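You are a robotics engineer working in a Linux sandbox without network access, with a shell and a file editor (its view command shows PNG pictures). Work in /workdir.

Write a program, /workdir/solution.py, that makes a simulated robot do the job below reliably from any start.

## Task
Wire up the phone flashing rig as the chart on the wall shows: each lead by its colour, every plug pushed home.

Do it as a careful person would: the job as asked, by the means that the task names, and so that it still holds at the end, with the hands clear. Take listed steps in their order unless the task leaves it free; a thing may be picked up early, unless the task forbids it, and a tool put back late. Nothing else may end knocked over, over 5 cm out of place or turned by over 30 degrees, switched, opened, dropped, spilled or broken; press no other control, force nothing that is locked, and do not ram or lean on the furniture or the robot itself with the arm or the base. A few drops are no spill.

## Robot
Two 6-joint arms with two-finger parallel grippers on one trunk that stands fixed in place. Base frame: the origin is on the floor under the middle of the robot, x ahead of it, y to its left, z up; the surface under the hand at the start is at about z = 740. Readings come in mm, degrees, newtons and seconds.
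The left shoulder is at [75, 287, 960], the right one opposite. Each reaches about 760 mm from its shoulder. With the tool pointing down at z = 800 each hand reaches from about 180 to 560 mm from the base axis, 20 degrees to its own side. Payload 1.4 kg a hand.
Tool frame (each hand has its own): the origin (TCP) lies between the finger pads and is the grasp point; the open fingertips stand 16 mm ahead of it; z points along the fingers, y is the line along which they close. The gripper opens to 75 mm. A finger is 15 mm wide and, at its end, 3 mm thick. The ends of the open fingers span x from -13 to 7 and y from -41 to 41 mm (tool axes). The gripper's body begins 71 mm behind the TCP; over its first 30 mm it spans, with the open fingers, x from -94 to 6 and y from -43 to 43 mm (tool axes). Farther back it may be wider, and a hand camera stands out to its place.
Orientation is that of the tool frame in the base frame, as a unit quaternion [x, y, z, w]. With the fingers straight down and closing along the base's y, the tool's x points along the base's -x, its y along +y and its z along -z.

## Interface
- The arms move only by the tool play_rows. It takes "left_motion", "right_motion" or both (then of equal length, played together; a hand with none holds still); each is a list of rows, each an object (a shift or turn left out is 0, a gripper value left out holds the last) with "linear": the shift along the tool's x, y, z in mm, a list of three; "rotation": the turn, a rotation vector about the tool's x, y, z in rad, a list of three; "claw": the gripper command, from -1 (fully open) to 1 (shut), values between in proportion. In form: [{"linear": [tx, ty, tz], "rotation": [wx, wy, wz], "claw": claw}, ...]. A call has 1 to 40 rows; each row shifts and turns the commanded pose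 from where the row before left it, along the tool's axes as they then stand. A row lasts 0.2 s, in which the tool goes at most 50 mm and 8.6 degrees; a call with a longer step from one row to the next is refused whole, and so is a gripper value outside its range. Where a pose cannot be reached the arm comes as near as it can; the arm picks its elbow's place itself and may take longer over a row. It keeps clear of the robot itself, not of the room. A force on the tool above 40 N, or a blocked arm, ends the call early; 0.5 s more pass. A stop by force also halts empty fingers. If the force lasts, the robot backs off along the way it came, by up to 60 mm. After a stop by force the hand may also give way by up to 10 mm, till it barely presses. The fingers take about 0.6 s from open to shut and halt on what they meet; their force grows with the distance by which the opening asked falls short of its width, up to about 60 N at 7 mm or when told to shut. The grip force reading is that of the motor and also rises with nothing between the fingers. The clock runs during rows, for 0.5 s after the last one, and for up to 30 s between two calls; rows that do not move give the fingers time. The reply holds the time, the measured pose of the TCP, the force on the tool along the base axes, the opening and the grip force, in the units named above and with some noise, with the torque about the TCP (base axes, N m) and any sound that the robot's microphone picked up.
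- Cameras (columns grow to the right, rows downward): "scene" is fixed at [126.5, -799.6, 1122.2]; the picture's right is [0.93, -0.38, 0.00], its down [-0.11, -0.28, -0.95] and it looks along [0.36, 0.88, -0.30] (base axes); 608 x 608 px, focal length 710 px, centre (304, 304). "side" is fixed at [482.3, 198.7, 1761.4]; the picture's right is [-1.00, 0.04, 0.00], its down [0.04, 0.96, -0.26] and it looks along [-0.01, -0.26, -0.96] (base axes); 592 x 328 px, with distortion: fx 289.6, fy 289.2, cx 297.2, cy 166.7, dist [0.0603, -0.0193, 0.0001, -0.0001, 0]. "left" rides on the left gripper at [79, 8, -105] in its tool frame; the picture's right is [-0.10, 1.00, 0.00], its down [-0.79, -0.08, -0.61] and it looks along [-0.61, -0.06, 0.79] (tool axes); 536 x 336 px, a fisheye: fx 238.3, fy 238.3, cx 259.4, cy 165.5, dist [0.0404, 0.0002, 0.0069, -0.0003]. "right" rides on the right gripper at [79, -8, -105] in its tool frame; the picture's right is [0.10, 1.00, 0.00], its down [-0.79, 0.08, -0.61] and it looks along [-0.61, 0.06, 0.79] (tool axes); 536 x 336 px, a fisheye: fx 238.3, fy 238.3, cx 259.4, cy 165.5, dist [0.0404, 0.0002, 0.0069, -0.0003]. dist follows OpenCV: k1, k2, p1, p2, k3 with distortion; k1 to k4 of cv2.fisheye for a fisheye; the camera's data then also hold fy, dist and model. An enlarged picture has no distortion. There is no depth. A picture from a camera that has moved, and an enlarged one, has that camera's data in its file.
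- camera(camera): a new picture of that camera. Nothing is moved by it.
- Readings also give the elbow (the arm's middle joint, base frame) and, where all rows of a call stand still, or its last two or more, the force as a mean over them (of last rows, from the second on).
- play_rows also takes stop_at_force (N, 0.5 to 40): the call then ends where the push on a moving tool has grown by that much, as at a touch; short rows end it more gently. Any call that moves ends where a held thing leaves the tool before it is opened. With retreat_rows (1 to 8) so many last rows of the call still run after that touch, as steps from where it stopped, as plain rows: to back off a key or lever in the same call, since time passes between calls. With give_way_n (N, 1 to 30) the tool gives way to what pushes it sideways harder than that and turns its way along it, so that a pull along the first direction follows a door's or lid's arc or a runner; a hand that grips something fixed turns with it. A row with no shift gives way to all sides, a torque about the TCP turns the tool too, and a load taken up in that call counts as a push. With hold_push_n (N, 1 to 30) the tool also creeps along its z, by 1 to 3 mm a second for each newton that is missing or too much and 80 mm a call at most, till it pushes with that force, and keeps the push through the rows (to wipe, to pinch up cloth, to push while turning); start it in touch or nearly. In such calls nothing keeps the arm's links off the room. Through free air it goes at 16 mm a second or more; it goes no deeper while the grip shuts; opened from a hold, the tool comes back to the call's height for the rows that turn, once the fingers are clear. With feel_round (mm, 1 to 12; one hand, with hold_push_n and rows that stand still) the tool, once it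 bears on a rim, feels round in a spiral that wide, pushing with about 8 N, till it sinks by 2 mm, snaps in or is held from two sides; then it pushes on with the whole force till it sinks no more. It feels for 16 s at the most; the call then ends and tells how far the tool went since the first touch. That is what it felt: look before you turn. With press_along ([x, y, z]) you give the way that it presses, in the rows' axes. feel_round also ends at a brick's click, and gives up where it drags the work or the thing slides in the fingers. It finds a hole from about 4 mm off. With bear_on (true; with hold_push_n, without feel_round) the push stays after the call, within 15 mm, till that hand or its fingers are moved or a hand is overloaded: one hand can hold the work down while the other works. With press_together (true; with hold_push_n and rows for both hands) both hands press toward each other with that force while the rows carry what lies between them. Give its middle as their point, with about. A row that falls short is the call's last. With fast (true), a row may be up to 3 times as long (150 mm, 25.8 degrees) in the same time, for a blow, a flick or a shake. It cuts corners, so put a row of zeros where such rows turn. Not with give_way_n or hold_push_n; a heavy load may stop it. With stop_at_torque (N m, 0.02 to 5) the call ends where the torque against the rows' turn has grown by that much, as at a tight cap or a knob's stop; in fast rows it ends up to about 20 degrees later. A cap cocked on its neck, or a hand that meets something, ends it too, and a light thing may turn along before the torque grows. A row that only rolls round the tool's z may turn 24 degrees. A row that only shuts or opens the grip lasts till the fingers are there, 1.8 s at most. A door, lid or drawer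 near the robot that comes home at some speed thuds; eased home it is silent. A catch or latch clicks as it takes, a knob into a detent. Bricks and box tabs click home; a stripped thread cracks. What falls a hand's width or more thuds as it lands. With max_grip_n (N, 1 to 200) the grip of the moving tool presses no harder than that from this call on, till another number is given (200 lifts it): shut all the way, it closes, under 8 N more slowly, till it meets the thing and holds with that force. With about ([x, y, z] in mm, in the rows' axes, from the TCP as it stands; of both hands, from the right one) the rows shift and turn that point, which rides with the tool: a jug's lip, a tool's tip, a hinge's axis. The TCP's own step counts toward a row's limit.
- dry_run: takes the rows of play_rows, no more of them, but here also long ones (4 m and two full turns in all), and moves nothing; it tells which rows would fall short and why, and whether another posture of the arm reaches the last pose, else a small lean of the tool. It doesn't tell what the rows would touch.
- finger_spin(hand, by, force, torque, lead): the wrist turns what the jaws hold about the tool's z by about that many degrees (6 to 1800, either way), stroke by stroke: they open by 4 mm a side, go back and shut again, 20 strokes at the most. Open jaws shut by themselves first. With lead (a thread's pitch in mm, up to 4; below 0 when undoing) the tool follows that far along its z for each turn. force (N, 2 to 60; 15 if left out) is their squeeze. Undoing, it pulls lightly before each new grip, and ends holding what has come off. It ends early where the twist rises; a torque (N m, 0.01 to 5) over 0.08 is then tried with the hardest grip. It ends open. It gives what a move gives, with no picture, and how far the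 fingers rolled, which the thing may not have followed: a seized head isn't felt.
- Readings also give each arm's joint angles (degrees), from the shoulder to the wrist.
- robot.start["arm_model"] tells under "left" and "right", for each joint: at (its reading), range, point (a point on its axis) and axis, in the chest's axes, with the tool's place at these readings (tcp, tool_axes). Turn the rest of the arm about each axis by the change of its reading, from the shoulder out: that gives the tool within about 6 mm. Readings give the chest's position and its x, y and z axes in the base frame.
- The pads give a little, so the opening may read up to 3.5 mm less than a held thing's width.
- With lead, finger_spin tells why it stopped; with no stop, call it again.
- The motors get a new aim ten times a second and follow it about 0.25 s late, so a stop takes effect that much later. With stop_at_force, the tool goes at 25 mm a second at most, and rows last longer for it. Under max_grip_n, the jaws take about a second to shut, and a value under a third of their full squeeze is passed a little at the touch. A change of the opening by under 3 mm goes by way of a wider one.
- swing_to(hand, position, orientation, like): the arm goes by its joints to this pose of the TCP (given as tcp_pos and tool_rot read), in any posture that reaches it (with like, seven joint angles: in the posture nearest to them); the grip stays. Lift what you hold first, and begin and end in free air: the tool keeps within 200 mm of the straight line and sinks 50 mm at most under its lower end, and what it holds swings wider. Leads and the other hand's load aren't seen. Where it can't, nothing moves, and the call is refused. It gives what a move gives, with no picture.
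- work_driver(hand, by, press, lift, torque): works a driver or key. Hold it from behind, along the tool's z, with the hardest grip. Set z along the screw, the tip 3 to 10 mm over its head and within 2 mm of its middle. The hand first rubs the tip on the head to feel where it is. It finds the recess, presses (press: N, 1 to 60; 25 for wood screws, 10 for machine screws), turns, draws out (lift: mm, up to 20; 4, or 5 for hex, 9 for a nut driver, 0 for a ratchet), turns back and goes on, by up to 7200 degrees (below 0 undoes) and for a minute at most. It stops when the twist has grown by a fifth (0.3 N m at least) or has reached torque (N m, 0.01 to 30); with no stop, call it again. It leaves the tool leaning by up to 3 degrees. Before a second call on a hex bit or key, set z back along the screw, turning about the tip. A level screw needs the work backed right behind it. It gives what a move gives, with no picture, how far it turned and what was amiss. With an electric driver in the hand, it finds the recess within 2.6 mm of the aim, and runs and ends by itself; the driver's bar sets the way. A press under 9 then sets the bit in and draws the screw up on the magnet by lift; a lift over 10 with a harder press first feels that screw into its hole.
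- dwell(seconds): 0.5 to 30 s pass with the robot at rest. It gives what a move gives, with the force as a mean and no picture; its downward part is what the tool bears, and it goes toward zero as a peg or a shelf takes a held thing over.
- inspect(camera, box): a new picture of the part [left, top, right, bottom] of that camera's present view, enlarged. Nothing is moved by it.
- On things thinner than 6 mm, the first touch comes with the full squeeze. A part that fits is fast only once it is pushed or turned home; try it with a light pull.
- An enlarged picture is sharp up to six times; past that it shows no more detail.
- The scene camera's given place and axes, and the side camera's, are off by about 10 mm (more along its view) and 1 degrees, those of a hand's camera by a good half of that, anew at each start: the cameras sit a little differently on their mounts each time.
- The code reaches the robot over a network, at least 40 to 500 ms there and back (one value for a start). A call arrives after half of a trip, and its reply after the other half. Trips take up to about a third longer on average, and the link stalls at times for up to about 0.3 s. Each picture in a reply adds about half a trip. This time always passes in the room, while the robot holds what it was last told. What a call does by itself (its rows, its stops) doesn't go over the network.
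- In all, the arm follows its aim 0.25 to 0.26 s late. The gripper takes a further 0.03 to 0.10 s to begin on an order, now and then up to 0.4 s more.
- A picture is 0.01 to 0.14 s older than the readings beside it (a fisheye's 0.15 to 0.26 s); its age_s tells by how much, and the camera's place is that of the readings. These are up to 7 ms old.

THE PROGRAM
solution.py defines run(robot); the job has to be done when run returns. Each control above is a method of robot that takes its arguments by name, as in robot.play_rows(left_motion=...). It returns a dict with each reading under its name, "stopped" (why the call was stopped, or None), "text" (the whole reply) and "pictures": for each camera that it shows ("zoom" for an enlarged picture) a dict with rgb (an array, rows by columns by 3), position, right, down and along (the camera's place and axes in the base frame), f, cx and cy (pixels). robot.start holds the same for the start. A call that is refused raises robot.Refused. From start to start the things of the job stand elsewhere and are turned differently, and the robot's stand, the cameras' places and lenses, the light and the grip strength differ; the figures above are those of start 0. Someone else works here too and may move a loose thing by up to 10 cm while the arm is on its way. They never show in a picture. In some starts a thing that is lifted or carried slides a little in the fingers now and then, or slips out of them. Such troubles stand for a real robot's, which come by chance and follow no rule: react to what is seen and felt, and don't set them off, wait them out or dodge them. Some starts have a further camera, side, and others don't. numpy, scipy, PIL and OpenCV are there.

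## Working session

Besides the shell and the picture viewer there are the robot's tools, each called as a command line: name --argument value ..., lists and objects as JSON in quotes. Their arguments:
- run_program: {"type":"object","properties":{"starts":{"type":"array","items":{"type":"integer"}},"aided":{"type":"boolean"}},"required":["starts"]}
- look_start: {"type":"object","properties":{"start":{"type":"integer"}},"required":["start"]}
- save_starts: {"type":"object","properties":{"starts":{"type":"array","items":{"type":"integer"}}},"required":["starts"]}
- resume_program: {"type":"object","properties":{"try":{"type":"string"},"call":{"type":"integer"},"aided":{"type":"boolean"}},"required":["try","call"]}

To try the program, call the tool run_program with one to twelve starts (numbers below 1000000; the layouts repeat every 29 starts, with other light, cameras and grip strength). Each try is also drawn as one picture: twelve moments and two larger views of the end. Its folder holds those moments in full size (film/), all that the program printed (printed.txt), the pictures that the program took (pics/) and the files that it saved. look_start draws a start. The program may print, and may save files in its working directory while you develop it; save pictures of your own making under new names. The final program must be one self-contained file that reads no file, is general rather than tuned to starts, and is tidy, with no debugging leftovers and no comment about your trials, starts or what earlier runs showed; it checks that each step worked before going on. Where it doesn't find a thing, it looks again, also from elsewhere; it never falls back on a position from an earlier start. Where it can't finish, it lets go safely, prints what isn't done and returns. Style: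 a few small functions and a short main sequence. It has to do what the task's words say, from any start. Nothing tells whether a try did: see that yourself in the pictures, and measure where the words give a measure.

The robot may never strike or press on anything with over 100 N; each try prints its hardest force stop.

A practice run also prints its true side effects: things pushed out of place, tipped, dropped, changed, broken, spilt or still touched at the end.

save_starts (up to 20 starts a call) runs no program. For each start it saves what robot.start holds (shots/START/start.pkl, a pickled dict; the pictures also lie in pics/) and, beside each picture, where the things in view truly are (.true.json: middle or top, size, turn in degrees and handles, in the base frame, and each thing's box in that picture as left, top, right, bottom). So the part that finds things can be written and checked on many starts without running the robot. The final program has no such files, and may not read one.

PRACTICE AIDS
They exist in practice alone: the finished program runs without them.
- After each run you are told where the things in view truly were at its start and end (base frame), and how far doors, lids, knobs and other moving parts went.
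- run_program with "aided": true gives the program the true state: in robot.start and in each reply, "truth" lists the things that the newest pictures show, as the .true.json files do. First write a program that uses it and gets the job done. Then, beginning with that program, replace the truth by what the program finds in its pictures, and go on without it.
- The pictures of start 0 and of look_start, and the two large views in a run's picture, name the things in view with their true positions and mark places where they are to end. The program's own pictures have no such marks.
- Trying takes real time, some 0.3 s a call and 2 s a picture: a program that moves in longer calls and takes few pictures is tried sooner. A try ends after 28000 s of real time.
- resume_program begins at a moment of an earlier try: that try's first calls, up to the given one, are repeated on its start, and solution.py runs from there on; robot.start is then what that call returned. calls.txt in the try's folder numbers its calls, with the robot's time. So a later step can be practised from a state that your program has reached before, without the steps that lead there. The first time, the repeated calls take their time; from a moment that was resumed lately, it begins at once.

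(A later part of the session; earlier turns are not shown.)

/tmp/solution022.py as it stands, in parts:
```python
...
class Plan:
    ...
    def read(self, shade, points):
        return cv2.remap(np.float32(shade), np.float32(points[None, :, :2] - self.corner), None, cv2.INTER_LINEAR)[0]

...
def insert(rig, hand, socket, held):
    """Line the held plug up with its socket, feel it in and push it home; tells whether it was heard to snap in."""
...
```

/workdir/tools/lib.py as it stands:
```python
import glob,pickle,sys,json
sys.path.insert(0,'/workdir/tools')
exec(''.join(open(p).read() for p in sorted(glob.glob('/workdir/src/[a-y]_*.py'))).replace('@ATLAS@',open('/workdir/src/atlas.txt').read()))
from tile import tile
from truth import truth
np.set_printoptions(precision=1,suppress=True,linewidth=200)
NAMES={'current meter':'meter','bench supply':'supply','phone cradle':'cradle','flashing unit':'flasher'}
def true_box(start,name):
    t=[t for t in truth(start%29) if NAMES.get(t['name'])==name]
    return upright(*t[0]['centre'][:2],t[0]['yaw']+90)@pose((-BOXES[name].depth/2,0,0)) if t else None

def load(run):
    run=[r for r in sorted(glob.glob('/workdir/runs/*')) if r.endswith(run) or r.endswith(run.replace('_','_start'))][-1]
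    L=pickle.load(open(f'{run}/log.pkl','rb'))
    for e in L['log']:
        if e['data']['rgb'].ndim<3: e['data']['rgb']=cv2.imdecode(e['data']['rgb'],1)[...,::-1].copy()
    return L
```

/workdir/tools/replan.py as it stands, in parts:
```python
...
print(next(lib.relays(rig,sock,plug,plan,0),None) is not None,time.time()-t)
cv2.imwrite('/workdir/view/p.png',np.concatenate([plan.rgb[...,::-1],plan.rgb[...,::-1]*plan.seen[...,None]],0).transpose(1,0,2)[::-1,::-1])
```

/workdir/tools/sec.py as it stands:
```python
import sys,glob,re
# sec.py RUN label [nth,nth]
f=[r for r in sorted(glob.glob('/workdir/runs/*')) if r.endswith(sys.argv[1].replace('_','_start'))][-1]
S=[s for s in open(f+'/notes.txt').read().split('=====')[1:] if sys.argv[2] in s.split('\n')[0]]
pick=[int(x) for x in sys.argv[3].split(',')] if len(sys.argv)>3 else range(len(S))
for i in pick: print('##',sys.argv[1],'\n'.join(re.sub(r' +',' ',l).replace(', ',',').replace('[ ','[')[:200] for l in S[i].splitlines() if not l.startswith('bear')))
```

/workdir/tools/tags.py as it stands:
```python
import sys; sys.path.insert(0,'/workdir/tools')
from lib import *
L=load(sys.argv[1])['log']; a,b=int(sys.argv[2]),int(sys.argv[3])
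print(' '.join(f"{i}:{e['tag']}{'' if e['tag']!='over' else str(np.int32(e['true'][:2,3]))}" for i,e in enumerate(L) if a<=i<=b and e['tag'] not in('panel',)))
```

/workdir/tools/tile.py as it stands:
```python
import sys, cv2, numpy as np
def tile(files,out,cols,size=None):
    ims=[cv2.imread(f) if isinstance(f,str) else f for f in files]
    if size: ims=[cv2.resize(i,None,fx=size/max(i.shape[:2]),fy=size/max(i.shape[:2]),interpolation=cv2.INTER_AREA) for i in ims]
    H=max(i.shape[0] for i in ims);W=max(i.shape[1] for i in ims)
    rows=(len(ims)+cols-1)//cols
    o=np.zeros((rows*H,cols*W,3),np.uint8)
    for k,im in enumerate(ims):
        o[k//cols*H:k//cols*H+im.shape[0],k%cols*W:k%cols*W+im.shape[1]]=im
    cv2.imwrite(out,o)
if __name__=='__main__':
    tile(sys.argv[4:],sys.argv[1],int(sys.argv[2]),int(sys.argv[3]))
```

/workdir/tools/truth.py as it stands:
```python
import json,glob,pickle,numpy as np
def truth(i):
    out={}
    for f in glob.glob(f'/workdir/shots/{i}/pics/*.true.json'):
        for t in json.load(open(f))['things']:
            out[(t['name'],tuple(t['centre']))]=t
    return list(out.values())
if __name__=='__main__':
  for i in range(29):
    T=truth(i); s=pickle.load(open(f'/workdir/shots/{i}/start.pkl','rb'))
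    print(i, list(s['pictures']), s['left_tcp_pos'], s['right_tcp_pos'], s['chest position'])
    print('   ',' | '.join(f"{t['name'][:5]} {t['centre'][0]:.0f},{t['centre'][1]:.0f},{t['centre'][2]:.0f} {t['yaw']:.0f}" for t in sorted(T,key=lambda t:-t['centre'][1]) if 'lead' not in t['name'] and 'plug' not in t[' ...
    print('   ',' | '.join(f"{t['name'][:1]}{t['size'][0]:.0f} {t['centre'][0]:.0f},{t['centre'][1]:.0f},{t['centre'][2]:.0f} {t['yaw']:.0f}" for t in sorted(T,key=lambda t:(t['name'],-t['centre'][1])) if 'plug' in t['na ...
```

run_program --starts '[0,1,4,11,12,15,18,20,26]'

```text
start 0: the program ran to its end; ended at 475 s after 331 calls; force stops 0; side effects: fl green lead a is still touched; picture: runs/025_start0/film.png
truly, at the start (base frame, mm): red lead middle [422.0, 3.0, 743.0]; red plug middle [410.0, 248.0, 745.0], turned 2.0 degrees; red plug middle [437.0, -243.0, 745.0], turned -179.0 degrees; orange lead middle [330.0, 87.0, 742.0]; orange plug middle [336.0, 334.0, 745.0], turned -1.0 degrees; orange plug middle [328.0, -160.0, 745.0], turned 179.0 degrees; white lead middle [404.0, -100.0, 742.0]; white plug middle [426.0, 145.0, 745.0], turned -9.0 degrees; white plug middle [394.0, -345.0, 744.0], turned 178.0 degrees; green lead middle [304.0, -5.0, 743.0]; green plug middle [338.0, 238.0, 746.0], turned -13.0 degrees; green plug middle [279.0, -251.0, 745.0], turned 174.0 degrees; phone cradle middle [546.0, -128.0, 776.0], turned -86.0 degrees; bench supply middle [559.0, 35.0, 795.0], turned -90.0 degrees; flashing unit middle [550.0, -313.0, 783.0], turned -107.0 degrees; current meter middle [560.0, 186.0, 788.0], turned -86.0 degrees
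truly, at the end (base frame, mm): red lead middle [422.0, 3.0, 743.0]; red plug middle [410.0, 248.0, 745.0], turned 2.0 degrees; red plug middle [437.0, -243.0, 745.0], turned -179.0 degrees; orange lead middle [329.0, 87.0, 742.0]; orange plug middle [338.0, 333.0, 746.0], turned -3.0 degrees; orange plug middle [327.0, -160.0, 746.0], turned 178.0 degrees; white lead middle [404.0, -100.0, 742.0]; white plug middle [426.0, 145.0, 745.0], turned -9.0 degrees; white plug middle [394.0, -345.0, 744.0], turned 178.0 degrees; green lead middle [292.0, -119.0, 765.0]; green plug middle [438.0, -164.0, 804.0], turned -86.0 degrees; green plug middle [275.0, -261.0, 748.0], turned -141.0 degrees; phone cradle middle [546.0, -128.0, 776.0], turned -86.0 degrees; flashing unit middle [550.0, -313.0, 783.0], turned -107.0 degrees; bench supply middle [559.0, 35.0, 795.0], turned -90.0 degrees; current meter middle [560.0, 186.0, 788.0], turned -86.0 degrees

start 1: the program ran to its end; ended at 383 s after 314 calls; force stops 0; side effects: fl white lead a is still touched; picture: runs/025_start1/film.png
truly, at the start (base frame, mm): red lead middle [441.0, 160.0, 742.0]; red plug middle [468.0, 396.0, 745.0], turned -24.0 degrees; red plug middle [450.0, -84.0, 745.0], turned 177.0 degrees; orange lead middle [419.0, 31.0, 744.0]; orange plug middle [481.0, 266.0, 745.0], turned -3.0 degrees; orange plug middle [363.0, -203.0, 745.0], turned 178.0 degrees; white lead middle [432.0, -79.0, 742.0]; white plug middle [402.0, 165.0, 745.0], turned 5.0 degrees; white plug middle [457.0, -323.0, 744.0], turned -172.0 degrees; green lead middle [289.0, -26.0, 742.0]; green plug middle [313.0, 218.0, 744.0], turned -6.0 degrees; green plug middle [265.0, -272.0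, 745.0], turned 174.0 degrees; bench supply middle [559.0, 85.0, 795.0], turned -90.0 degrees; current meter middle [563.0, 257.0, 788.0], turned -94.0 degrees; phone cradle middle [559.0, -90.0, 776.0], turned -90.0 degrees; flashing unit middle [562.0, -255.0, 783.0], turned -95.0 degrees
truly, at the end (base frame, mm): red lead middle [441.0, 160.0, 742.0]; red plug middle [468.0, 396.0, 745.0], turned -24.0 degrees; red plug middle [450.0, -84.0, 745.0], turned 177.0 degrees; orange lead middle [435.0, 25.0, 744.0]; orange plug middle [484.0, 266.0, 746.0], turned -5.0 degrees; orange plug middle [365.0, -211.0, 746.0], turned 160.0 degrees; white lead middle [407.0, -99.0, 746.0]; white plug middle [458.0, 44.0, 774.0], turned -90.0 degrees; white plug middle [458.0, -319.0, 744.0], turned 179.0 degrees; green lead middle [289.0, -26.0, 742.0]; green plug middle [313.0, 218.0, 744.0], turned -6.0 degrees; green plug middle [265.0, -272.0, 745.0], turned 174.0 degrees; bench supply middle [559.0, 85.0, 795.0], turned -90.0 degrees; phone cradle middle [559.0, -90.0, 776.0], turned -90.0 degrees; current meter middle [563.0, 257.0, 788.0], turned -94.0 degrees; flashing unit middle [562.0, -255.0, 783.0], turned -95.0 degrees

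start 4: the program ran to its end; ended at 415 s after 308 calls; force stops 0; side effects: fl red lead a is still touched; picture: runs/025_start4/film.png
truly, at the start (base frame, mm): red lead middle [435.0, 156.0, 743.0]; red plug middle [443.0, 403.0, 745.0], turned 0.0 degrees; red plug middle [440.0, -90.0, 746.0], turned -174.0 degrees; orange lead middle [325.0, 39.0, 742.0]; orange plug middle [347.0, 285.0, 745.0], turned -5.0 degrees; orange plug middle [305.0, -207.0, 745.0], turned 175.0 degrees; white lead middle [417.0, 7.0, 742.0]; white plug middle [412.0, 254.0, 745.0], turned 1.0 degrees; white plug middle [420.0, -238.0, 744.0], turned -179.0 degrees; green lead middle [437.0, -121.0, 742.0]; green plug middle [457.0, 123.0, 744.0], turned -2.0 degrees; green plug middle [417.0, -366.0, 745.0], turned 176.0 degrees; phone cradle middle [552.0, -75.0, 776.0], turned -83.0 degrees; flashing unit middle [539.0, -250.0, 783.0], turned -94.0 degrees; bench supply middle [559.0, 85.0, 795.0], turned -90.0 degrees; current meter middle [552.0, 251.0, 788.0], turned -85.0 degrees
truly, at the end (base frame, mm): red lead middle [369.0, 124.0, 751.0]; red plug middle [465.0, 272.0, 775.0], turned -85.0 degrees; red plug middle [446.0, -88.0, 746.0], turned -154.0 degrees; orange lead middle [324.0, 39.0, 742.0]; orange plug middle [346.0, 285.0, 746.0], turned -5.0 degrees; white lead middle [416.0, 7.0, 742.0]; white plug middle [412.0, 254.0, 745.0], turned 0.0 degrees; white plug middle [420.0, -238.0, 744.0], turned -179.0 degrees; green lead middle [437.0, -121.0, 742.0]; green plug middle [457.0, 123.0, 744.0], turned -3.0 degrees; green plug middle [417.0, -367.0, 745.0], turned 176.0 degrees; current meter middle [553.0, 251.0, 788.0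], turned -85.0 degrees; bench supply middle [559.0, 85.0, 795.0], turned -90.0 degrees; flashing unit middle [539.0, -250.0, 783.0], turned -94.0 degrees; phone cradle middle [552.0, -75.0, 776.0], turned -83.0 degrees

start 11: the program ran to its end; ended at 406 s after 317 calls; force stops 0; side effects: fl white lead a is still touched; picture: runs/025_start11/film.png
truly, at the start (base frame, mm): red lead middle [496.0, 3.0, 742.0]; red plug middle [487.0, 250.0, 745.0], turned 2.0 degrees; red plug middle [505.0, -243.0, 745.0], turned -178.0 degrees; orange lead middle [440.0, -76.0, 743.0]; orange plug middle [452.0, 169.0, 745.0], turned -2.0 degrees; orange plug middle [431.0, -321.0, 745.0], turned -177.0 degrees; white lead middle [403.0, -114.0, 743.0]; white plug middle [332.0, 123.0, 745.0], turned 13.0 degrees; white plug middle [473.0, -348.0, 744.0], turned -167.0 degrees; green lead middle [353.0, -42.0, 742.0]; green plug middle [379.0, 201.0, 744.0], turned -5.0 degrees; green plug middle [329.0, -288.0, 745.0], turned 174.0 degrees; phone cradle middle [609.0, -190.0, 776.0], turned -90.0 degrees; bench supply middle [604.0, -19.0, 795.0], turned -88.0 degrees; current meter middle [595.0, 135.0, 788.0], turned -88.0 degrees; flashing unit middle [607.0, -346.0, 783.0], turned -91.0 degrees
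truly, at the end (base frame, mm): red lead middle [496.0, 3.0, 742.0]; red plug middle [487.0, 250.0, 745.0], turned 2.0 degrees; red plug middle [505.0, -243.0, 745.0], turned -178.0 degrees; orange lead middle [440.0, -77.0, 743.0]; orange plug middle [452.0, 169.0, 745.0], turned -2.0 degrees; orange plug middle [432.0, -323.0, 746.0], turned 180.0 degrees; white lead middle [410.0, -158.0, 752.0]; white plug middle [503.0, -64.0, 774.0], turned -88.0 degrees; white plug middle [474.0, -349.0, 744.0], turned -174.0 degrees; green lead middle [353.0, -42.0, 742.0]; green plug middle [379.0, 201.0, 744.0], turned -5.0 degrees; green plug middle [329.0, -288.0, 745.0], turned 174.0 degrees; bench supply middle [603.0, -19.0, 795.0], turned -89.0 degrees; phone cradle middle [609.0, -190.0, 776.0], turned -90.0 degrees; current meter middle [595.0, 135.0, 788.0], turned -88.0 degrees; flashing unit middle [607.0, -346.0, 783.0], turned -91.0 degrees

start 12: the program ran to its end; ended at 396 s after 321 calls; force stops 0; side effects: fl white lead a is still touched; picture: runs/025_start12/film.png
truly, at the start (base frame, mm): red lead middle [447.0, 67.0, 743.0]; red plug middle [430.0, 311.0, 746.0], turned 2.0 degrees; red plug middle [440.0, -176.0, 746.0], turned 169.0 degrees; orange lead middle [332.0, 74.0, 742.0]; orange plug middle [300.0, 318.0, 745.0], turned 8.0 degrees; orange plug middle [366.0, -171.0, 745.0], turned -172.0 degrees; white lead middle [441.0, -80.0, 743.0]; white plug middle [374.0, 154.0, 745.0], turned 27.0 degrees; white plug middle [465.0, -323.0, 744.0], turned -176.0 degrees; green lead middle [376.0, -21.0, 744.0]; green plug middle [422.0, 199.0, 744.0], turned -28.0 degrees; green plug middle [428.0, -251.0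, 745.0], turned -168.0 degrees; bench supply middle [541.0, 88.0, 795.0], turned -93.0 degrees; current meter middle [537.0, 253.0, 788.0], turned -82.0 degrees; flashing unit middle [556.0, -252.0, 783.0], turned -85.0 degrees; phone cradle middle [547.0, -99.0, 776.0], turned -90.0 degrees
truly, at the end (base frame, mm): red lead middle [443.0, 65.0, 743.0]; red plug middle [429.0, 311.0, 746.0], turned 2.0 degrees; red plug middle [432.0, -179.0, 746.0], turned 172.0 degrees; orange lead middle [331.0, 74.0, 742.0]; orange plug middle [299.0, 318.0, 746.0], turned 8.0 degrees; orange plug middle [365.0, -171.0, 746.0], turned -173.0 degrees; white lead middle [407.0, -104.0, 745.0]; white plug middle [442.0, 51.0, 771.0], turned -93.0 degrees; white plug middle [467.0, -321.0, 744.0], turned 178.0 degrees; green lead middle [368.0, -25.0, 744.0]; green plug middle [420.0, 197.0, 744.0], turned -32.0 degrees; green plug middle [428.0, -254.0, 745.0], turned -159.0 degrees; bench supply middle [541.0, 88.0, 795.0], turned -93.0 degrees; phone cradle middle [547.0, -99.0, 776.0], turned -90.0 degrees; current meter middle [537.0, 253.0, 788.0], turned -82.0 degrees; flashing unit middle [556.0, -252.0, 783.0], turned -85.0 degrees

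start 15: the program ran to its end; ended at 462 s after 323 calls; force stops 0; side effects: fl white lead a is still touched; picture: runs/025_start15/film.png
truly, at the start (base frame, mm): red lead middle [452.0, 119.0, 742.0]; red plug middle [465.0, 366.0, 745.0], turned -4.0 degrees; red plug middle [462.0, -126.0, 745.0], turned -169.0 degrees; orange lead middle [370.0, 51.0, 742.0]; orange plug middle [381.0, 297.0, 745.0], turned -2.0 degrees; orange plug middle [363.0, -196.0, 745.0], turned 178.0 degrees; white lead middle [427.0, -33.0, 742.0]; white plug middle [423.0, 214.0, 745.0], turned 1.0 degrees; white plug middle [430.0, -278.0, 744.0], turned -179.0 degrees; green lead middle [298.0, -1.0, 742.0]; green plug middle [315.0, 244.0, 744.0], turned -4.0 degrees; green plug middle [282.0, -247.0, 745.0], turned 176.0 degrees; bench supply middle [550.0, 86.0, 795.0], turned -87.0 degrees; current meter middle [568.0, 245.0, 788.0], turned -88.0 degrees; flashing unit middle [539.0, -256.0, 783.0], turned -91.0 degrees; phone cradle middle [549.0, -95.0, 776.0], turned -97.0 degrees
truly, at the end (base frame, mm): red lead middle [452.0, 119.0, 742.0]; red plug middle [465.0, 366.0, 745.0], turned -4.0 degrees; red plug middle [462.0, -126.0, 745.0], turned -169.0 degrees; orange lead middle [370.0, 51.0, 742.0]; orange plug middle [380.0, 297.0, 746.0], turned -2.0 degrees; orange plug middle [362.0, -196.0, 746.0], turned 178.0 degrees; white lead middle [353.0, -96.0, 747.0]; white plug middle [447.0, 39.0, 773.0], turned -87.0 degrees; white plug middle [438.0, -294.0, 744.0], turned -154.0 degrees; green lead middle [292.0, 0.0, 742.0]; green plug middle [315.0, 244.0, 744.0], turned -4.0 degrees; green plug middle [282.0, -247.0,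 745.0], turned 176.0 degrees; bench supply middle [550.0, 86.0, 795.0], turned -87.0 degrees; phone cradle middle [549.0, -95.0, 776.0], turned -97.0 degrees; current meter middle [568.0, 245.0, 788.0], turned -88.0 degrees; flashing unit middle [539.0, -256.0, 783.0], turned -91.0 degrees

start 18: the program ran to its end; ended at 392 s after 311 calls; force stops 0; side effects: fl red lead a is still touched; picture: runs/025_start18/film.png
truly, at the start (base frame, mm): red lead middle [453.0, 117.0, 742.0]; red plug middle [452.0, 363.0, 745.0], turned 0.0 degrees; red plug middle [457.0, -129.0, 745.0], turned -180.0 degrees; orange lead middle [354.0, 61.0, 742.0]; orange plug middle [322.0, 306.0, 745.0], turned 8.0 degrees; orange plug middle [390.0, -183.0, 745.0], turned -172.0 degrees; white lead middle [438.0, -95.0, 743.0]; white plug middle [476.0, 149.0, 746.0], turned -17.0 degrees; white plug middle [418.0, -339.0, 744.0], turned 175.0 degrees; green lead middle [306.0, -97.0, 742.0]; green plug middle [305.0, 148.0, 744.0], turned 7.0 degrees; green plug middle [281.0, -342.0, 745.0], turned 173.0 degrees; bench supply middle [558.0, 85.0, 795.0], turned -90.0 degrees; current meter middle [548.0, 271.0, 788.0], turned -76.0 degrees; phone cradle middle [559.0, -90.0, 776.0], turned -90.0 degrees; flashing unit middle [550.0, -277.0, 783.0], turned -99.0 degrees
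truly, at the end (base frame, mm): red lead middle [423.0, 107.0, 747.0]; red plug middle [460.0, 279.0, 774.0], turned -76.0 degrees; red plug middle [458.0, -117.0, 746.0], turned 175.0 degrees; orange lead middle [354.0, 61.0, 742.0]; orange plug middle [322.0, 306.0, 745.0], turned 8.0 degrees; orange plug middle [390.0, -183.0, 745.0], turned -172.0 degrees; white lead middle [438.0, -95.0, 743.0]; white plug middle [475.0, 148.0, 745.0], turned -18.0 degrees; white plug middle [418.0, -339.0, 744.0], turned 175.0 degrees; green lead middle [306.0, -97.0, 742.0]; green plug middle [305.0, 148.0, 744.0], turned 7.0 degrees; green plug middle [281.0, -342.0, 745.0], turned 173.0 degrees; current meter middle [549.0, 271.0, 788.0], turned -76.0 degrees; bench supply middle [558.0, 85.0, 795.0], turned -90.0 degrees; flashing unit middle [550.0, -277.0, 783.0], turned -99.0 degrees; phone cradle middle [559.0, -90.0, 776.0], turned -90.0 degrees

start 20: the program ran to its end; ended at 399 s after 298 calls; force stops 0; side effects: fl green lead b is still touched; picture: runs/025_start20/film.png
truly, at the start (base frame, mm): red lead middle [431.0, 80.0, 742.0]; red plug middle [436.0, 326.0, 745.0], turned -1.0 degrees; red plug middle [435.0, -167.0, 745.0], turned -175.0 degrees; orange lead middle [352.0, -12.0, 742.0]; orange plug middle [405.0, 228.0, 745.0], turned -13.0 degrees; orange plug middle [304.0, -255.0, 745.0], turned 168.0 degrees; white lead middle [422.0, -105.0, 743.0]; white plug middle [414.0, 141.0, 747.0], turned -3.0 degrees; white plug middle [448.0, -348.0, 744.0], turned -173.0 degrees; green lead middle [258.0, -25.0, 742.0]; green plug middle [276.0, 219.0, 744.0], turned -4.0 degrees; green plug middle [239.0, -271.0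, 745.0], turned 176.0 degrees; bench supply middle [545.0, 48.0, 795.0], turned -84.0 degrees; phone cradle middle [559.0, -140.0, 776.0], turned -90.0 degrees; flashing unit middle [541.0, -310.0, 783.0], turned -88.0 degrees; current meter middle [555.0, 208.0, 788.0], turned -83.0 degrees
truly, at the end (base frame, mm): red lead middle [431.0, 80.0, 742.0]; red plug middle [436.0, 326.0, 745.0], turned -1.0 degrees; red plug middle [435.0, -167.0, 745.0], turned -175.0 degrees; orange lead middle [353.0, -12.0, 742.0]; orange plug middle [405.0, 228.0, 746.0], turned -13.0 degrees; orange plug middle [320.0, -256.0, 746.0], turned 179.0 degrees; white lead middle [422.0, -105.0, 743.0]; white plug middle [414.0, 141.0, 747.0], turned -3.0 degrees; white plug middle [448.0, -348.0, 744.0], turned -173.0 degrees; green lead middle [304.0, -200.0, 744.0]; green plug middle [270.0, 31.0, 744.0], turned -5.0 degrees; green plug middle [453.0, -349.0, 769.0], turned -89.0 degrees; flashing unit middle [541.0, -310.0, 782.0], turned -89.0 degrees; phone cradle middle [559.0, -140.0, 776.0], turned -90.0 degrees; current meter middle [555.0, 208.0, 788.0], turned -83.0 degrees; bench supply middle [545.0, 48.0, 795.0], turned -84.0 degrees

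start 26: the program ran to its end; ended at 426 s after 306 calls; force stops 0; side effects: fl white lead a is still touched; picture: runs/025_start26/film.png
truly, at the start (base frame, mm): red lead middle [480.0, 167.0, 742.0]; red plug middle [473.0, 413.0, 745.0], turned 2.0 degrees; red plug middle [487.0, -80.0, 745.0], turned -178.0 degrees; orange lead middle [373.0, 202.0, 743.0]; orange plug middle [402.0, 446.0, 745.0], turned 0.0 degrees; orange plug middle [343.0, -43.0, 745.0], turned 173.0 degrees; white lead middle [402.0, 135.0, 743.0]; white plug middle [358.0, 374.0, 745.0], turned 10.0 degrees; white plug middle [457.0, -99.0, 746.0], turned -174.0 degrees; green lead middle [435.0, 18.0, 743.0]; green plug middle [405.0, 257.0, 744.0], turned 21.0 degrees; green plug middle [460.0, -227.0, 745.0], turned -173.0 degrees; bench supply middle [601.0, 181.0, 795.0], turned -96.0 degrees; current meter middle [590.0, 343.0, 788.0], turned -85.0 degrees; flashing unit middle [582.0, -145.0, 783.0], turned -86.0 degrees; phone cradle middle [594.0, 10.0, 776.0], turned -90.0 degrees
truly, at the end (base frame, mm): red lead middle [480.0, 167.0, 742.0]; red plug middle [473.0, 413.0, 745.0], turned 2.0 degrees; red plug middle [487.0, -80.0, 745.0], turned -178.0 degrees; orange lead middle [377.0, 201.0, 746.0]; orange plug middle [402.0, 445.0, 746.0], turned -3.0 degrees; orange plug middle [343.0, -43.0, 746.0], turned 171.0 degrees; white lead middle [400.0, 90.0, 748.0]; white plug middle [497.0, 154.0, 771.0], turned -97.0 degrees; white plug middle [459.0, -99.0, 744.0], turned -175.0 degrees; green lead middle [434.0, 17.0, 743.0]; green plug middle [405.0, 257.0, 744.0], turned 21.0 degrees; green plug middle [460.0, -227.0, 745.0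], turned -173.0 degrees; bench supply middle [601.0, 181.0, 795.0], turned -96.0 degrees; phone cradle middle [594.0, 10.0, 776.0], turned -90.0 degrees; current meter middle [590.0, 343.0, 788.0], turned -85.0 degrees; flashing unit middle [582.0, -145.0, 783.0], turned -86.0 degrees
```

```bash
cd /workdir; cat > tools/probe.py <<'E'
import sys,glob,re,numpy as np
for f in sorted(glob.glob(f'/workdir/runs/{sys.argv[1]}_*'),key=lambda f:int(f.split('start')[1])):
    t=open(f+'/notes.txt').read(); out=[]; h=None
    for l in t.splitlines():
        if l.startswith('PROBE'):
            h=l.split()[1:4]; v=[np.array(x.replace(',',' ').split(),float) for x in re.findall(r'\[([^\]]*)\]',l)]
            s,e,F,vis=v[0],v[1],v[2],v[-1]
            out.append(f"({s[1]:.1f},{s[2]:.1f})>{vis[0]:.0f},{vis[1]:.0f},{vis[2]:.0f}/{-F[0]:.0f}{'S' if 'snap' in l else ''}")
    print('##',f.split('start')[1],h,re.findall(r'held \[(.*?)\] ([\d.]+)',t)[0]); print(' '.join(out))
E
python3 tools/probe.py 025
```

```text
## 0 ['right', 'cradle', 'PHONE'] ('-0.   0.1 -4.6  0.  -0.5  0. ', '0.77')
(-0.2,-0.6)>8,-0,0/1 (-0.0,2.2)>7,2,1/2 (0.3,3.5)>8,2,5/2 (0.7,-1.5)>8,2,-2/1 (0.1,5.1)>8,1,6/1 (0.2,1.3)>8,1,2/1 (0.5,2.5)>9,2,4/2 (0.3,-0.5)>9,-0,-0/0 (0.9,-2.7)>8,2,-2/1 (0.9,0.8)>8,3,-0/1 (-0.6,-0.4)>8,2,0/1 (1.7,-0.9)>7,3,-1/1 (-1.8,0.7)>7,-1,0/2 (3.2,-0.1)>8,5,0/2 (-2.9,0.3)>11,-4,2/1 (0.8,1.7)>9,3,4/2 (-0.9,2.8)>10,2,4/2 (2.5,2.3)>9,5,4/1 (-2.6,3.0)>9,-2,2/1 (3.8,2.4)>8,5,3/2 (-2.7,2.8)>9,-4,2/1
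## 1 ['right', 'supply', 'USB'] ('-0.2  0.2 -1.8  0.   6.5  0. ', '0.72')
(-1.0,-0.4)>4,0,-5/3 (0.3,1.7)>3,3,0/5 (-0.2,4.6)>3,2,-0/3 (0.0,-1.9)>4,1,-5/3 (0.3,6.0)>3,3,6/4 (0.3,1.1)>3,5,-2/5 (-0.6,2.7)>3,3,-0/3 (0.0,-0.7)>3,2,-5/4 (0.4,-3.7)>3,3,-5/4 (1.2,-1.2)>3,4,-1/8 (-1.4,-0.0)>3,3,-4/2 (2.3,0.7)>3,5,-2/4 (-0.1,2.4)>3,-0,-2/4 (2.5,-0.9)>3,7,-1/4 (-2.7,0.2)>3,1,-3/3 (1.2,2.6)>3,3,2/5 (-0.7,2.7)>3,0,2/4 (2.3,2.1)>3,4,3/4 (-1.8,2.1)>3,1,4/4 (2.9,2.6)>3,4,2/4 (-1.7,3.5)>3,-0,2/5
## 4 ['left', 'meter', 'IN'] ('-0.   0.2  3.7  0.  -2.5  0. ', '0.71')
(0.3,-0.4)>-1,1,-2/11 (-0.1,1.4)>2,0,0/9 (-0.8,4.0)>2,0,0/8 (0.0,-3.2)>-2,-2,-9/6 (0.3,6.0)>0,0,0/5 (-0.9,1.0)>2,0,-0/10 (0.2,1.8)>2,0,-0/8 (0.3,-2.1)>-2,2,-8/6 (-1.0,-2.7)>-2,-4,-11/5 (1.6,-0.8)>-2,0,-6/5 (-1.3,-1.2)>-2,-3,-6/3 (1.7,2.2)>3,1,3/10 (-1.9,-0.5)>-2,-4,-8/6 (3.3,-0.1)>-2,3,-8/6 (-3.4,-0.5)>-2,-3,-7/5 (0.9,2.8)>1,0,1/7 (-1.2,2.8)>-2,-3,-4/5 (2.6,2.6)>1,1,1/7 (-2.8,2.0)>-2,-4,-4/1 (2.7,1.9)>0,1,1/7 (-2.6,2.3)>-2,-4,-4/4
## 11 ['right', 'supply', 'USB'] ('-0.   0.2  1.7  0.  -1.5  0. ', '0.77')
(-0.4,0.4)>5,-0,-0/3 (1.1,1.9)>3,4,1/3 (0.5,3.5)>3,2,-2/3 (-0.6,-2.3)>3,3,-3/4 (-1.1,5.9)>3,2,3/3 (0.4,0.7)>3,4,-2/4 (-1.6,0.8)>4,1,-0/4 (0.4,-0.9)>3,1,-5/4 (1.4,-2.9)>3,3,-5/2 (0.7,0.0)>3,3,-3/3 (-0.6,0.5)>3,-0,-3/3 (1.6,0.3)>3,3,-4/4 (-2.1,-0.6)>3,0,-3/2 (2.6,1.6)>3,6,-2/4 (-2.1,1.5)>3,-3,-3/4 (1.8,2.3)>3,4,1/4 (-1.0,2.1)>4,0,0/2 (2.6,3.0)>3,3,0/3 (-3.1,2.5)>3,-3,-4/4 (3.1,1.9)>3,5,2/6 (-2.3,2.6)>3,-2,-2/3
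## 12 ['right', 'supply', 'USB'] ('-0.  -0.2  2.4  0.   0.   0. ', '0.81')
(1.3,0.4)>3,0,0/4 (-0.2,1.6)>2,5,1/2 (0.0,3.2)>2,4,2/4 (1.2,-2.3)>1,2,-6/4 (0.5,4.6)>1,3,3/4 (-0.7,0.4)>2,3,-1/4 (0.3,3.2)>2,3,-0/4 (0.2,-0.0)>3,-0,-4/4 (0.6,-2.4)>2,2,-3/3 (0.7,-0.1)>2,4,-2/4 (-0.8,0.5)>3,0,-4/4 (2.3,0.4)>2,5,-1/4 (-1.2,-0.0)>3,0,-4/3 (2.8,0.1)>2,2,-4/3 (-2.2,0.3)>2,-5,-3/5 (1.6,3.1)>2,3,1/4 (-0.2,2.5)>2,4,-0/2 (1.4,2.2)>2,3,0/4 (-1.6,2.6)>2,-0,1/3 (0.1,-1.1)>2,7,2/3 (-3.6,2.5)>2,1,-2/3
## 15 ['right', 'supply', 'USB'] ('-0.   0.8  1.2  0.  -3.   0. ', '0.67')
(-0.4,-0.8)>7,0,-0/2 (0.6,2.3)>7,2,1/2 (-0.2,3.9)>6,3,2/3 (-0.8,-2.6)>6,4,-3/3 (0.5,6.2)>6,2,5/2 (0.1,0.1)>6,2,-0/2 (0.9,2.3)>6,2,2/3 (-0.1,-1.1)>7,2,-2/4 (0.2,-3.5)>7,4,1/3 (1.0,0.0)>7,2,-0/2 (0.3,0.9)>7,2,1/4 (2.1,0.8)>7,3,-1/1 (-2.3,-1.0)>7,-2,-2/1 (1.6,-1.7)>7,3,1/2 (-2.3,0.6)>7,-3,0/2 (-0.3,0.6)>7,1,1/3 (-1.7,2.3)>7,1,2/2 (2.2,2.4)>7,4,3/2 (-1.4,2.6)>7,-0,1/2 (4.0,2.1)>7,7,5/3 (-2.7,2.6)>7,-1,2/2
## 18 ['left', 'meter', 'IN'] ('-0.   0.2  4.2  0.  -2.5  0. ', '0.7')
(-0.1,0.0)>-3,-0,-7/5 (-0.2,2.1)>-3,-1,-6/6 (0.7,2.8)>1,0,3/7 (0.3,-2.6)>-3,-1,-12/7 (-0.6,5.8)>-0,-0,3/7 (0.6,-0.5)>-3,-2,-7/7 (0.8,1.8)>1,0,2/7 (0.5,-0.0)>2,0,-3/8 (-0.2,-4.3)>-3,-1,-12/7 (0.9,-0.2)>1,0,-2/8 (-1.0,0.1)>0,0,-3/8 (2.0,-0.7)>0,0,-3/6 (-1.8,-0.9)>-2,-4,-7/5 (3.1,-0.8)>0,0,-3/7 (-3.1,0.1)>-3,-3,-9/4 (0.6,1.5)>1,-0,1/7 (-1.2,2.6)>-0,-0,0/5 (1.4,1.3)>0,0,1/9 (-1.7,1.9)>-3,-1,-5/5 (2.0,1.0)>-0,0,1/7 (-2.3,1.4)>-3,-4,-3/5
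## 20 ['right', 'flasher', 'DATA'] ('-0.   0.5  5.7  0.   2.5  0. ', '0.56')
(-0.1,-0.8)>3,0,-5/6 (0.1,1.2)>2,-0,-4/3 (0.8,4.8)>1,-2,-3/3 (0.9,-2.0)>1,-2,-7/5 (-0.0,5.2)>1,-1,-2/3 (0.4,1.2)>2,0,-4/4 (-0.1,3.1)>2,0,-4/4 (-0.1,-0.6)>1,-1,-7/3 (-0.5,-3.1)>1,-2,-10/4 (1.7,-0.4)>1,2,-7/3 (-1.9,0.2)>1,-4,-7/3 (1.9,0.8)>0,3,-8/4 (-1.9,0.0)>1,-4,-6/3 (3.3,-0.1)>0,4,-6/4 (-2.8,-0.9)>1,-2,-6/3 (1.7,2.1)>0,3,-6/4 (-1.0,2.9)>1,-3,-6/4 (2.2,2.5)>1,2,-6/3 (-2.3,2.5)>1,-4,-3/4 (2.3,2.9)>0,4,-3/4 (-3.7,2.9)>1,-5,-3/4
## 26 ['left', 'supply', 'USB'] ('-0.  -0.5  2.2  0.  -2.   0. ', '0.81')
(0.1,1.2)>5,-0,0/8 (-0.4,2.1)>1,-3,-2/5 (0.2,3.9)>2,-1,0/4 (-0.7,-1.5)>1,-3,-7/6 (-0.1,5.4)>2,-1,1/3 (-0.6,1.9)>1,-2,-5/3 (-0.8,2.8)>3,-1,1/6 (0.6,-1.9)>2,1,-2/9 (0.2,-2.7)>1,-2,-8/3 (1.1,0.6)>4,0,-0/7 (-0.8,0.3)>1,-4,-6/3 (2.0,-0.9)>4,1,-0/7 (-1.3,-0.2)>1,-2,-6/4 (3.1,0.1)>1,3,-8/4 (-2.8,-0.7)>1,-2,-7/4 (0.3,2.4)>3,0,1/6 (-1.5,4.0)>1,-3,-2/5 (2.3,1.9)>1,1,-4/4 (-1.9,2.6)>1,-4,-2/4 (3.9,2.2)>1,4,-3/5 (-2.9,2.4)>1,-4,-3/4
```

```bash
cd /workdir && for n in 0 15; do sed -n '1,/PROBE/p' runs/025_start$n/notes.txt | sed -E 's/ +/ /g' | cut -c1-170 | tail -14; grep PROBE runs/025_start$n/notes.txt | sed -E 's/ +/ /g' | cut -d' ' -f5- | head -9; done; for n in 1 4 11 12 18 20 26; do echo $n $(grep -A1 -E "found|^down" runs/025_start$n/notes.txt | grep -E "found|down|eased" | sed -E 's/ +/ /g' | cut -c1-150); done
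```

```text
way ('right', (45, 0, 0, 0)) clutter 17 over True
[28 high] [29 low] found [20.6 0.5 1.1] guess [332. 273.3 748. ] fit [331.1 269. 751. 3.3 -0.3 77.4] 0.57
part [-8.2 0.5 -7.8 0. -0.3 -0.3] [0.4, -0.2, 0.7]
[30 part] down [-5.9 -0.3 -1.5 0.1 -0.8 -0.3] [-0.9, -1.6, 2.5]
[31 down] gap 12.3 [-0.3, -2.7, 3.4]
lifted [-116.2 425.2 -11.9 -0.6 1.5 73.1] [0.1, 0.0, -1.4] [0.02, -0.03, 0.01] 12.3
[32 lifted] way [-120. 368.8 80.3 -0.5 0.8 72.8] [1.8, 2.7, -0.2] [0.04, -0.01, -0.01] 12.3
way [-49.9 1.2 77.8 0.2 -2.3 0.9] [0.1, 0.8, -0.5] [0.0, 0.02, 0.02] 12.3
[33 above] panel [-1.3 -1. -0. -0.1 1.7 -0.2] (51, 55, 74)
[35 held] [36 held] held [-0. 0.1 -4.6 0. -0.5 0. ] 0.77
panel [-1.3 0.1 2.6 -0. -1.5 -0.2] (51, 53, 74)
panel [ 0.5 0.4 -0.5 0.1 -0.2 0.4] (53, 54, 74)
panel [-0.7 -0.1 -0.2 0.1 0.1 0. ] (60, 60, 74)
PROBE right cradle PHONE (0, 0) [-2.8 -0.2 -0.6] [ 7.1 -0.7 -0.1 0.2 -2.2] [-1.4, -0.7, 0.2] None True [ 7.7 -0.4 0.2]
(0, 0) [-2.8 -0.2 -0.6] [ 7.1 -0.7 -0.1 0.2 -2.2] [-1.4, -0.7, 0.2] None True [ 7.7 -0.4 0.2]
(0, 2) [-2. -0. 2.2] [ 7.5 -0.7 0.8 0.2 -2.6] [-2.5, 0.3, 0.8] None True [7.2 1.7 1.3]
(0, 4) [-2.5 0.3 3.5] [ 8.2 0.5 4.5 0.3 -2.3] [-1.7, 0.1, 0.9] None True [8.4 2.3 5.2]
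(0, -2) [-1.3 0.7 -1.5] [ 7.7 0.1 -2.4 -0. -2.5] [-1.3, -1.1, 0.0] None True [ 7.6 2.3 -1.8]
(0, 6) [-2.5 0.1 5.1] [ 8.1 -1.1 5.6 0.1 -2.4] [-1.0, 0.0, -0.2] None True [8.3 0.8 6.4]
(0, 1) [-1.3 0.2 1.3] [ 8.4 -0.8 1.1 0.1 -2.5] [-0.6, 0.2, 0.9] None True [8.3 1.4 1.8]
(0, 3) [-1.9 0.5 2.5] [ 8.3 0.4 2.6 0.1 -2.5] [-1.5, -0.5, -0.3] None True [8.7 1.7 3.6]
(0, -1) [-1.2 0.3 -0.5] [ 8.8 -0.4 0.1 -0.2 -2.5] [-0.2, -0.5, 0.2] None True [ 9.4 -0.2 -0. ]
(0, -3) [-1.8 0.9 -2.7] [ 8.7 0. -2.3 -0.1 -2.7] [-0.9, -0.8, -0.3] None True [ 8.2 1.8 -1.5]
way ('right', (45, 0, 0, 0)) clutter 0 over True
[24 high] [25 low] found [14.5 -1. 0.1] guess [436.1 230.1 748.9] fit [435.9 226.2 750.7 0.5 -0.3 89. ] 0.64
part [-7.5 -0.7 -6.8 -0.1 -0.1 -0.3] [-0.2, 0.0, 0.5]
[26 part] down [-0.2 -0.7 1.4 0. -0.1 -0. ] [-1.9, -3.5, 3.5]
[27 down] gap 15.9 [-1.2, -2.3, 1.3]
lifted [-56. 188. 16.2 -0.1 1.2 88.2] [-6.6, -6.7, -0.7] [0.06, -0.04, 0.0] 15.9
[28 lifted] way [-86.4 140.9 107.4 -0.1 0.9 87.9] [1.6, 2.8, 0.1] [-0.02, -0.04, 0.02] 15.9
way [-53.9 -2.1 111.4 0.5 -2.7 0.3] [-0.1, -2.9, -0.3] [0.01, 0.0, 0.02] 15.9
[29 above] panel [-0.3 2.3 4. 0.6 -0.2 -0.1] (78, 87, 108)
[31 held] [32 held] held [-0. 0.8 1.2 0. -3. 0. ] 0.67
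panel [-0.7 -2.1 2.6 0.1 0.2 -0.5] (42, 47, 108)
panel [-0. -0.3 -0.2 -0.1 -0.3 0.3] (48, 51, 108)
panel [ 0.2 -0.1 -0.3 0.1 -0.2 0. ] (48, 50, 108)
PROBE right supply USB (0, 0) [-1.7 -0.4 -0.8] [ 7.1 0.3 -0.7 -0.5 -2. ] [-2.4, -0.8, 1.2] None True [ 7. 0.4 -0.4]
(0, 0) [-1.7 -0.4 -0.8] [ 7.1 0.3 -0.7 -0.5 -2. ] [-2.4, -0.8, 1.2] None True [ 7. 0.4 -0.4]
(0, 2) [-1.2 0.6 2.3] [ 7.7 -0.6 0.9 0.1 -2.4] [-2.3, -1.7, 0.5] None True [6.6 1.8 1.3]
(0, 4) [-1.5 -0.2 3.9] [ 7.1 0.6 2.2 -0.4 -1.9] [-3.0, -1.5, 0.5] None True [5.7 3.3 2.5]
(0, -2) [-1.7 -0.8 -2.6] [ 7.3 1.5 -3.1 -0.1 -2.1] [-2.6, -1.2, 0.5] None True [ 5.7 3.8 -2.6]
(0, 6) [-1.7 0.5 6.2] [ 7.2 0.1 5.1 -0.3 -2.2] [-1.5, 0.0, 0.9] None True [5.5 2.2 5.1]
(0, 1) [-1.6 0.1 0.1] [ 7.5 0.1 -0.6 -0.3 -2.2] [-2.4, -2.1, -0.1] None True [ 6.1 2.4 -0.3]
(0, 3) [-2.2 0.9 2.3] [ 6.9 0.2 1.8 -0.3 -2.1] [-2.7, -1.0, 0.8] None True [5.7 2.4 2.5]
(0, -1) [-1.7 -0.1 -1.1] [ 8.9 0.3 -2.3 -0.2 -2.3] [-3.6, -1.4, 0.4] None True [ 7.3 2.4 -1.8]
(0, -3) [-1.9 0.2 -3.5] [ 8.7 1.2 0.2 0.1 -2.8] [-3.2, -1.1, 1.3] None True [7.3 3.8 0.7]
1 [24 high] [25 low] found [12.4 -0.7 -1.7] guess [399.4 188.2 748.5] fit [401. 183.8 750.3 0.2 -0.2 95.4] 0.82 down [ 0.5 -1.7 1.9 0.4 -0.4 -0.6] [-0.9, -1.9, 2.8] [26 down] gap 16.0 [-2.2, -2.6, 0.9]
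4 [24 high] [25 low] found [ 1. 0. -0.2] guess [447.2 419.9 746.1] fit [447.6 417.5 746.5 -0.5 -0.8 89.4] 0.9 down [ 0.4 -1.3 1.4 0.2 0.1 -0.1] [0.4, -2.1, 4.3] [26 down] gap 9.6 [-2.1, -0.6, 2.2]
11 [25 high] [26 low] found [12.5 0.2 1. ] guess [342. 137.5 748.6] fit [342.6 135.5 749.4 0.7 0.6 101. ] 0.69 down [ 0.8 -0.7 0. 0.1 -0.3 0.1] [-0.6, -1.0, 2.1] [27 down] gap 15.7 [-1.5, -1.3, 1.9]
12 [24 high] [25 low] found [ 2.3 -5.1 -2.2] guess [352.8 171.8 746.3] fit [353. 167.9 748. -1. 1. 117.6] 0.81
18 [24 high] [25 low] found [ 4. -1.3 -0.3] guess [455.7 370.4 748. ] fit [454.6 370. 747.4 -1.1 -2.2 88.1] 0.89
20 [25 high] [26 low] found [ 6.6 -1.6 1.4] guess [ 247.8 -279.4 749.8] fit [ 247.6 -281.2 747.4 -1.3 0.1 -93.7] 0.86 down [ 1.6 -0.3 1.5 0.1 0. -0.1] [-0.7, -0.4, 4.5] [27 down] gap 15.6 [-0.1, 1.5, 4.0]
26 [24 high] [25 low] found [ 3.1 -0.7 -2.4] guess [352.4 392. 747. ] fit [353.5 390.7 746.8 0.6 0.5 99.9] 0.79 down [ 0.6 0.3 1.8 -0.4 -0.1 0.1] [0.3, -2.4, 0.7] [26 down] gap 15.8 [-0.7, -0.3, 3.1]
```

```bash
cd /workdir && python3 tools/sec.py 024_22 PHONE 0,1 | grep -vE "^(panel|press|let up|lifted|after|\[cp|\[[0-9]+ (lifted|above|held))" | cut -c1-170; python3 tools/sec.py 024_28 DATA 0 | head -8 | cut -c1-170; python3 tools/tags.py 024_22 100 135
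```

```text
## 024_22  cradle PHONE t=596.2 real=1391 cpu=70
[105 examine] examine right [(0.84,14)] [272.1 -112.8 744. -1.6 -0.3 37.4]
way None clutter 7 over True
relay right 4.5 [-96.4 -4.9 -1.8 0. 0. 12. ] Grasp(tilt=0,skew=20,lean=24,flipped=0) to [292.1 -132.8 744. 0. 0. 62.4] 3
down [-1.3 -0.4 -3.2 0.6 -0.1 0.3] [3.0,-2.6,12.5]
eased [-1.1 -0.2 -3.3 0.5 -0. 0.4] [1.9,-1.9,11.6]
[106 down] gap 3.4 [0.6,-0.2,0.6]
[108 examine] examine right [(0.85,14)] [270. -114. 744.1 -1.6 -0.2 35.5]
way None clutter 4 over True
relay right 4.5 [-76.7 -1.4 -1.8 0. 0. 12. ] Grasp(tilt=0,skew=20,lean=24,flipped=0) to [290. -94. 744.1 0. 0. 60.5] 12
down [-1. 0.1 -4. 0.5 0.1 0.6] [4.1,-2.9,12.2]
eased [-0.6 0.3 -4.2 0.5 0.1 0.6] [2.3,-2.5,11.3]
[109 down] gap 4.4 [-0.5,-0.4,2.4]
[111 examine] examine right [(0.84,14)] [263.7 -113.1 743.8 -1.6 -0.4 34.8]
way None clutter 17 over True
relay right 4.5 [-37. 0.7 -1.5 0. 0. -4. ] Grasp(tilt=0,skew=20,lean=24,flipped=0) to [303.7 -113.1 743.8 0. 0. 59.8] 12
down [-0.8 -0.6 -5.5 0.6 0.3 0.7] [4.8,-3.4,17.7]
eased [-0.6 -0.6 -5.7 0.6 0.3 0.7] [3.4,-3.2,15.6]
[112 down] gap 3.8 [4.9,-3.1,13.0]
[114 examine] examine right [(0.84,14)] [259.6 -103.1 744.1 -1.3 -0.3 38.2]
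way None clutter 46 over True
TROUBLE its plug lies out of reach
## 024_22  cradle PHONE t=742.0 real=1628 cpu=80
[116 examine] examine right [(0.84,14)] [259.8 -102.7 744.1 -1.5 -0.2 38.1]
way None clutter 46 over True
relay right 4.5 [-47. 0.7 -1.8 0. 0. -0. ] Grasp(tilt=0,skew=20,lean=24,flipped=0) to [299.8 -102.7 744.1 0. 0. 63.1] 12
down [-0.9 -0.5 -5.5 0.8 0.3 0.9] [5.7,-3.2,17.9]
eased [-0.8 -0.5 -6. 0.8 0.3 0.9] [4.5,-2.4,15.9]
[117 down] gap 3.7 [5.6,-2.9,12.8]
[119 examine] examine right [(0.83,14)] [253.8 -94.2 744.1 -1.2 -0.4 48. ]
way None clutter 77 over True
relay right 4.5 [-47. 1.4 -1.8 0. 0. -4. ] Grasp(tilt=10,skew=20,lean=24,flipped=0) to [273.8 -114.2 744.1 0. 0. 73. ] 12
down [-2.1 -0.6 -4.8 0.7 -0.3 0.9] [3.3,-4.9,18.3]
eased [-2. -0.7 -5.2 0.7 -0.2 0.8] [2.5,-3.5,16.0]
[120 down] gap 3.1 [5.0,-4.1,11.6]
[122 examine] examine right [(0.83,14)] [255.6 -91.3 743.9 -1.4 -0.4 48.7]
way ('right',(38,20,12,0)) clutter 74 over True
[123 high] [124 low] found [0.8 0.7 0.6] guess [255.4 -91.2 745.2] fit [255.1 -93. 745.8 -1.1 3.3 47.4] 0.74
part [-5.2 0.7 -8.6 -0.1 0.1 0.3] [0.2,-0.4,-2.5]
[125 part] down [0.7 0.6 -1.1 0.1 -0.1 0.2] [-3.4,-7.2,16.6]
eased [0.5 0.7 -1.3 0.1 0. 0.4] [-2.0,-5.6,11.1]
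[126 down] gap 12.4 [-1.1,-1.5,4.5]
way [-51.2 -1.4 69.6 0.3 -2.5 0.5] [-1.4,-1.0,-0.3] [0.0,0.03,0.01] 12.4
felt [0.8,-0.3,-2.4] None it sank and bears again,or is held fro ['ch: [5.4,-1.1,5.2]']
STOP 544 stopped in row 9 (right hand): the arm was blocked; the commanded pose is now the measured one
STOP 545 stopped in row 27 (right hand): the arm was blocked; the commanded pose is now the measured one
HEARD 545 snap
## 024_28  flasher DATA t=418.2 real=1172 cpu=66
[88 examine] examine left [(0.82,14),(0.47,17)] [286.3 302.2 743. -1.8 -2. 85. ]
[92 examine] examine right [(0.51,14),(0.8,17)] [239.1 -218.2 745.3 0.1 -2.1 -95.6]
way None clutter 95 over True
relay left 4.5 [-47. 0. -3.1 0. 0. -0. ] Grasp(tilt=45,skew=0,lean=0,flipped=0) to [319.1 -238.2 745.3 0. 0. -70.7] 12
down [-3.9 1. 0.3 0.2 -0.9 0.4] [-1.2,3.2,4.8]
[93 down] gap 3.3 [-0.8,2.0,3.9]
[95 examine] examine right [(0.41,14),(0.79,17)] [309. -239.4 744.3 1. -0.7 -79.9]
102:over[270 187] 103:over[ 345 -333] 104:over[ 267 -116] 105:examine 106:down 107:over[ 271 -114] 108:examine 109:down 110:over[291 -94] 111:examine 112:down 113:over[ 271 -113] 114:examine 115:over[ 270 -108] 116:examine 117:down 118:over[ 300 -102] 119:examine 120:down 121:over[272 -95] 122:examine 123:high 124:low 125:part 126:down 127:lifted 128:above 130:held 131:held 134:over[441 160] 135:over[398 -21]
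```

```bash
cd /workdir && cat > tools/pick.py <<'E'
import sys; sys.path.insert(0,'/workdir/tools')
from lib import *
ims=[]; cols,size=int(sys.argv[1]),int(sys.argv[2])
for spec in sys.argv[3:]:
    run,idx=spec.split(':'); L=load(run)
    for i in map(int,idx.split(',')):
        e=L['log'][i]; im=np.clip(255*(e['data']['rgb']/255.)**.7,0,255).astype(np.uint8)[::-1,::-1,::-1].copy()
        if im.shape[1]>1.3*im.shape[0]: im=im[:,100:436]
        im=cv2.resize(im,(size,size),interpolation=cv2.INTER_AREA)
        cv2.putText(im,f"{run[4:]}/{i} {e['tag']}",(5,20),0,.6,(255,255,0),2); ims.append(im)
while len(ims)%cols: ims.append(0*ims[0])
cv2.imwrite('/workdir/view/p.png',np.concatenate([np.concatenate(ims[i:i+cols],1) for i in range(0,len(ims),cols)]))
E
python3 tools/pick.py 4 400 024_22:104,106,107,109,110,112,118,121
```

```text
(no output)
```

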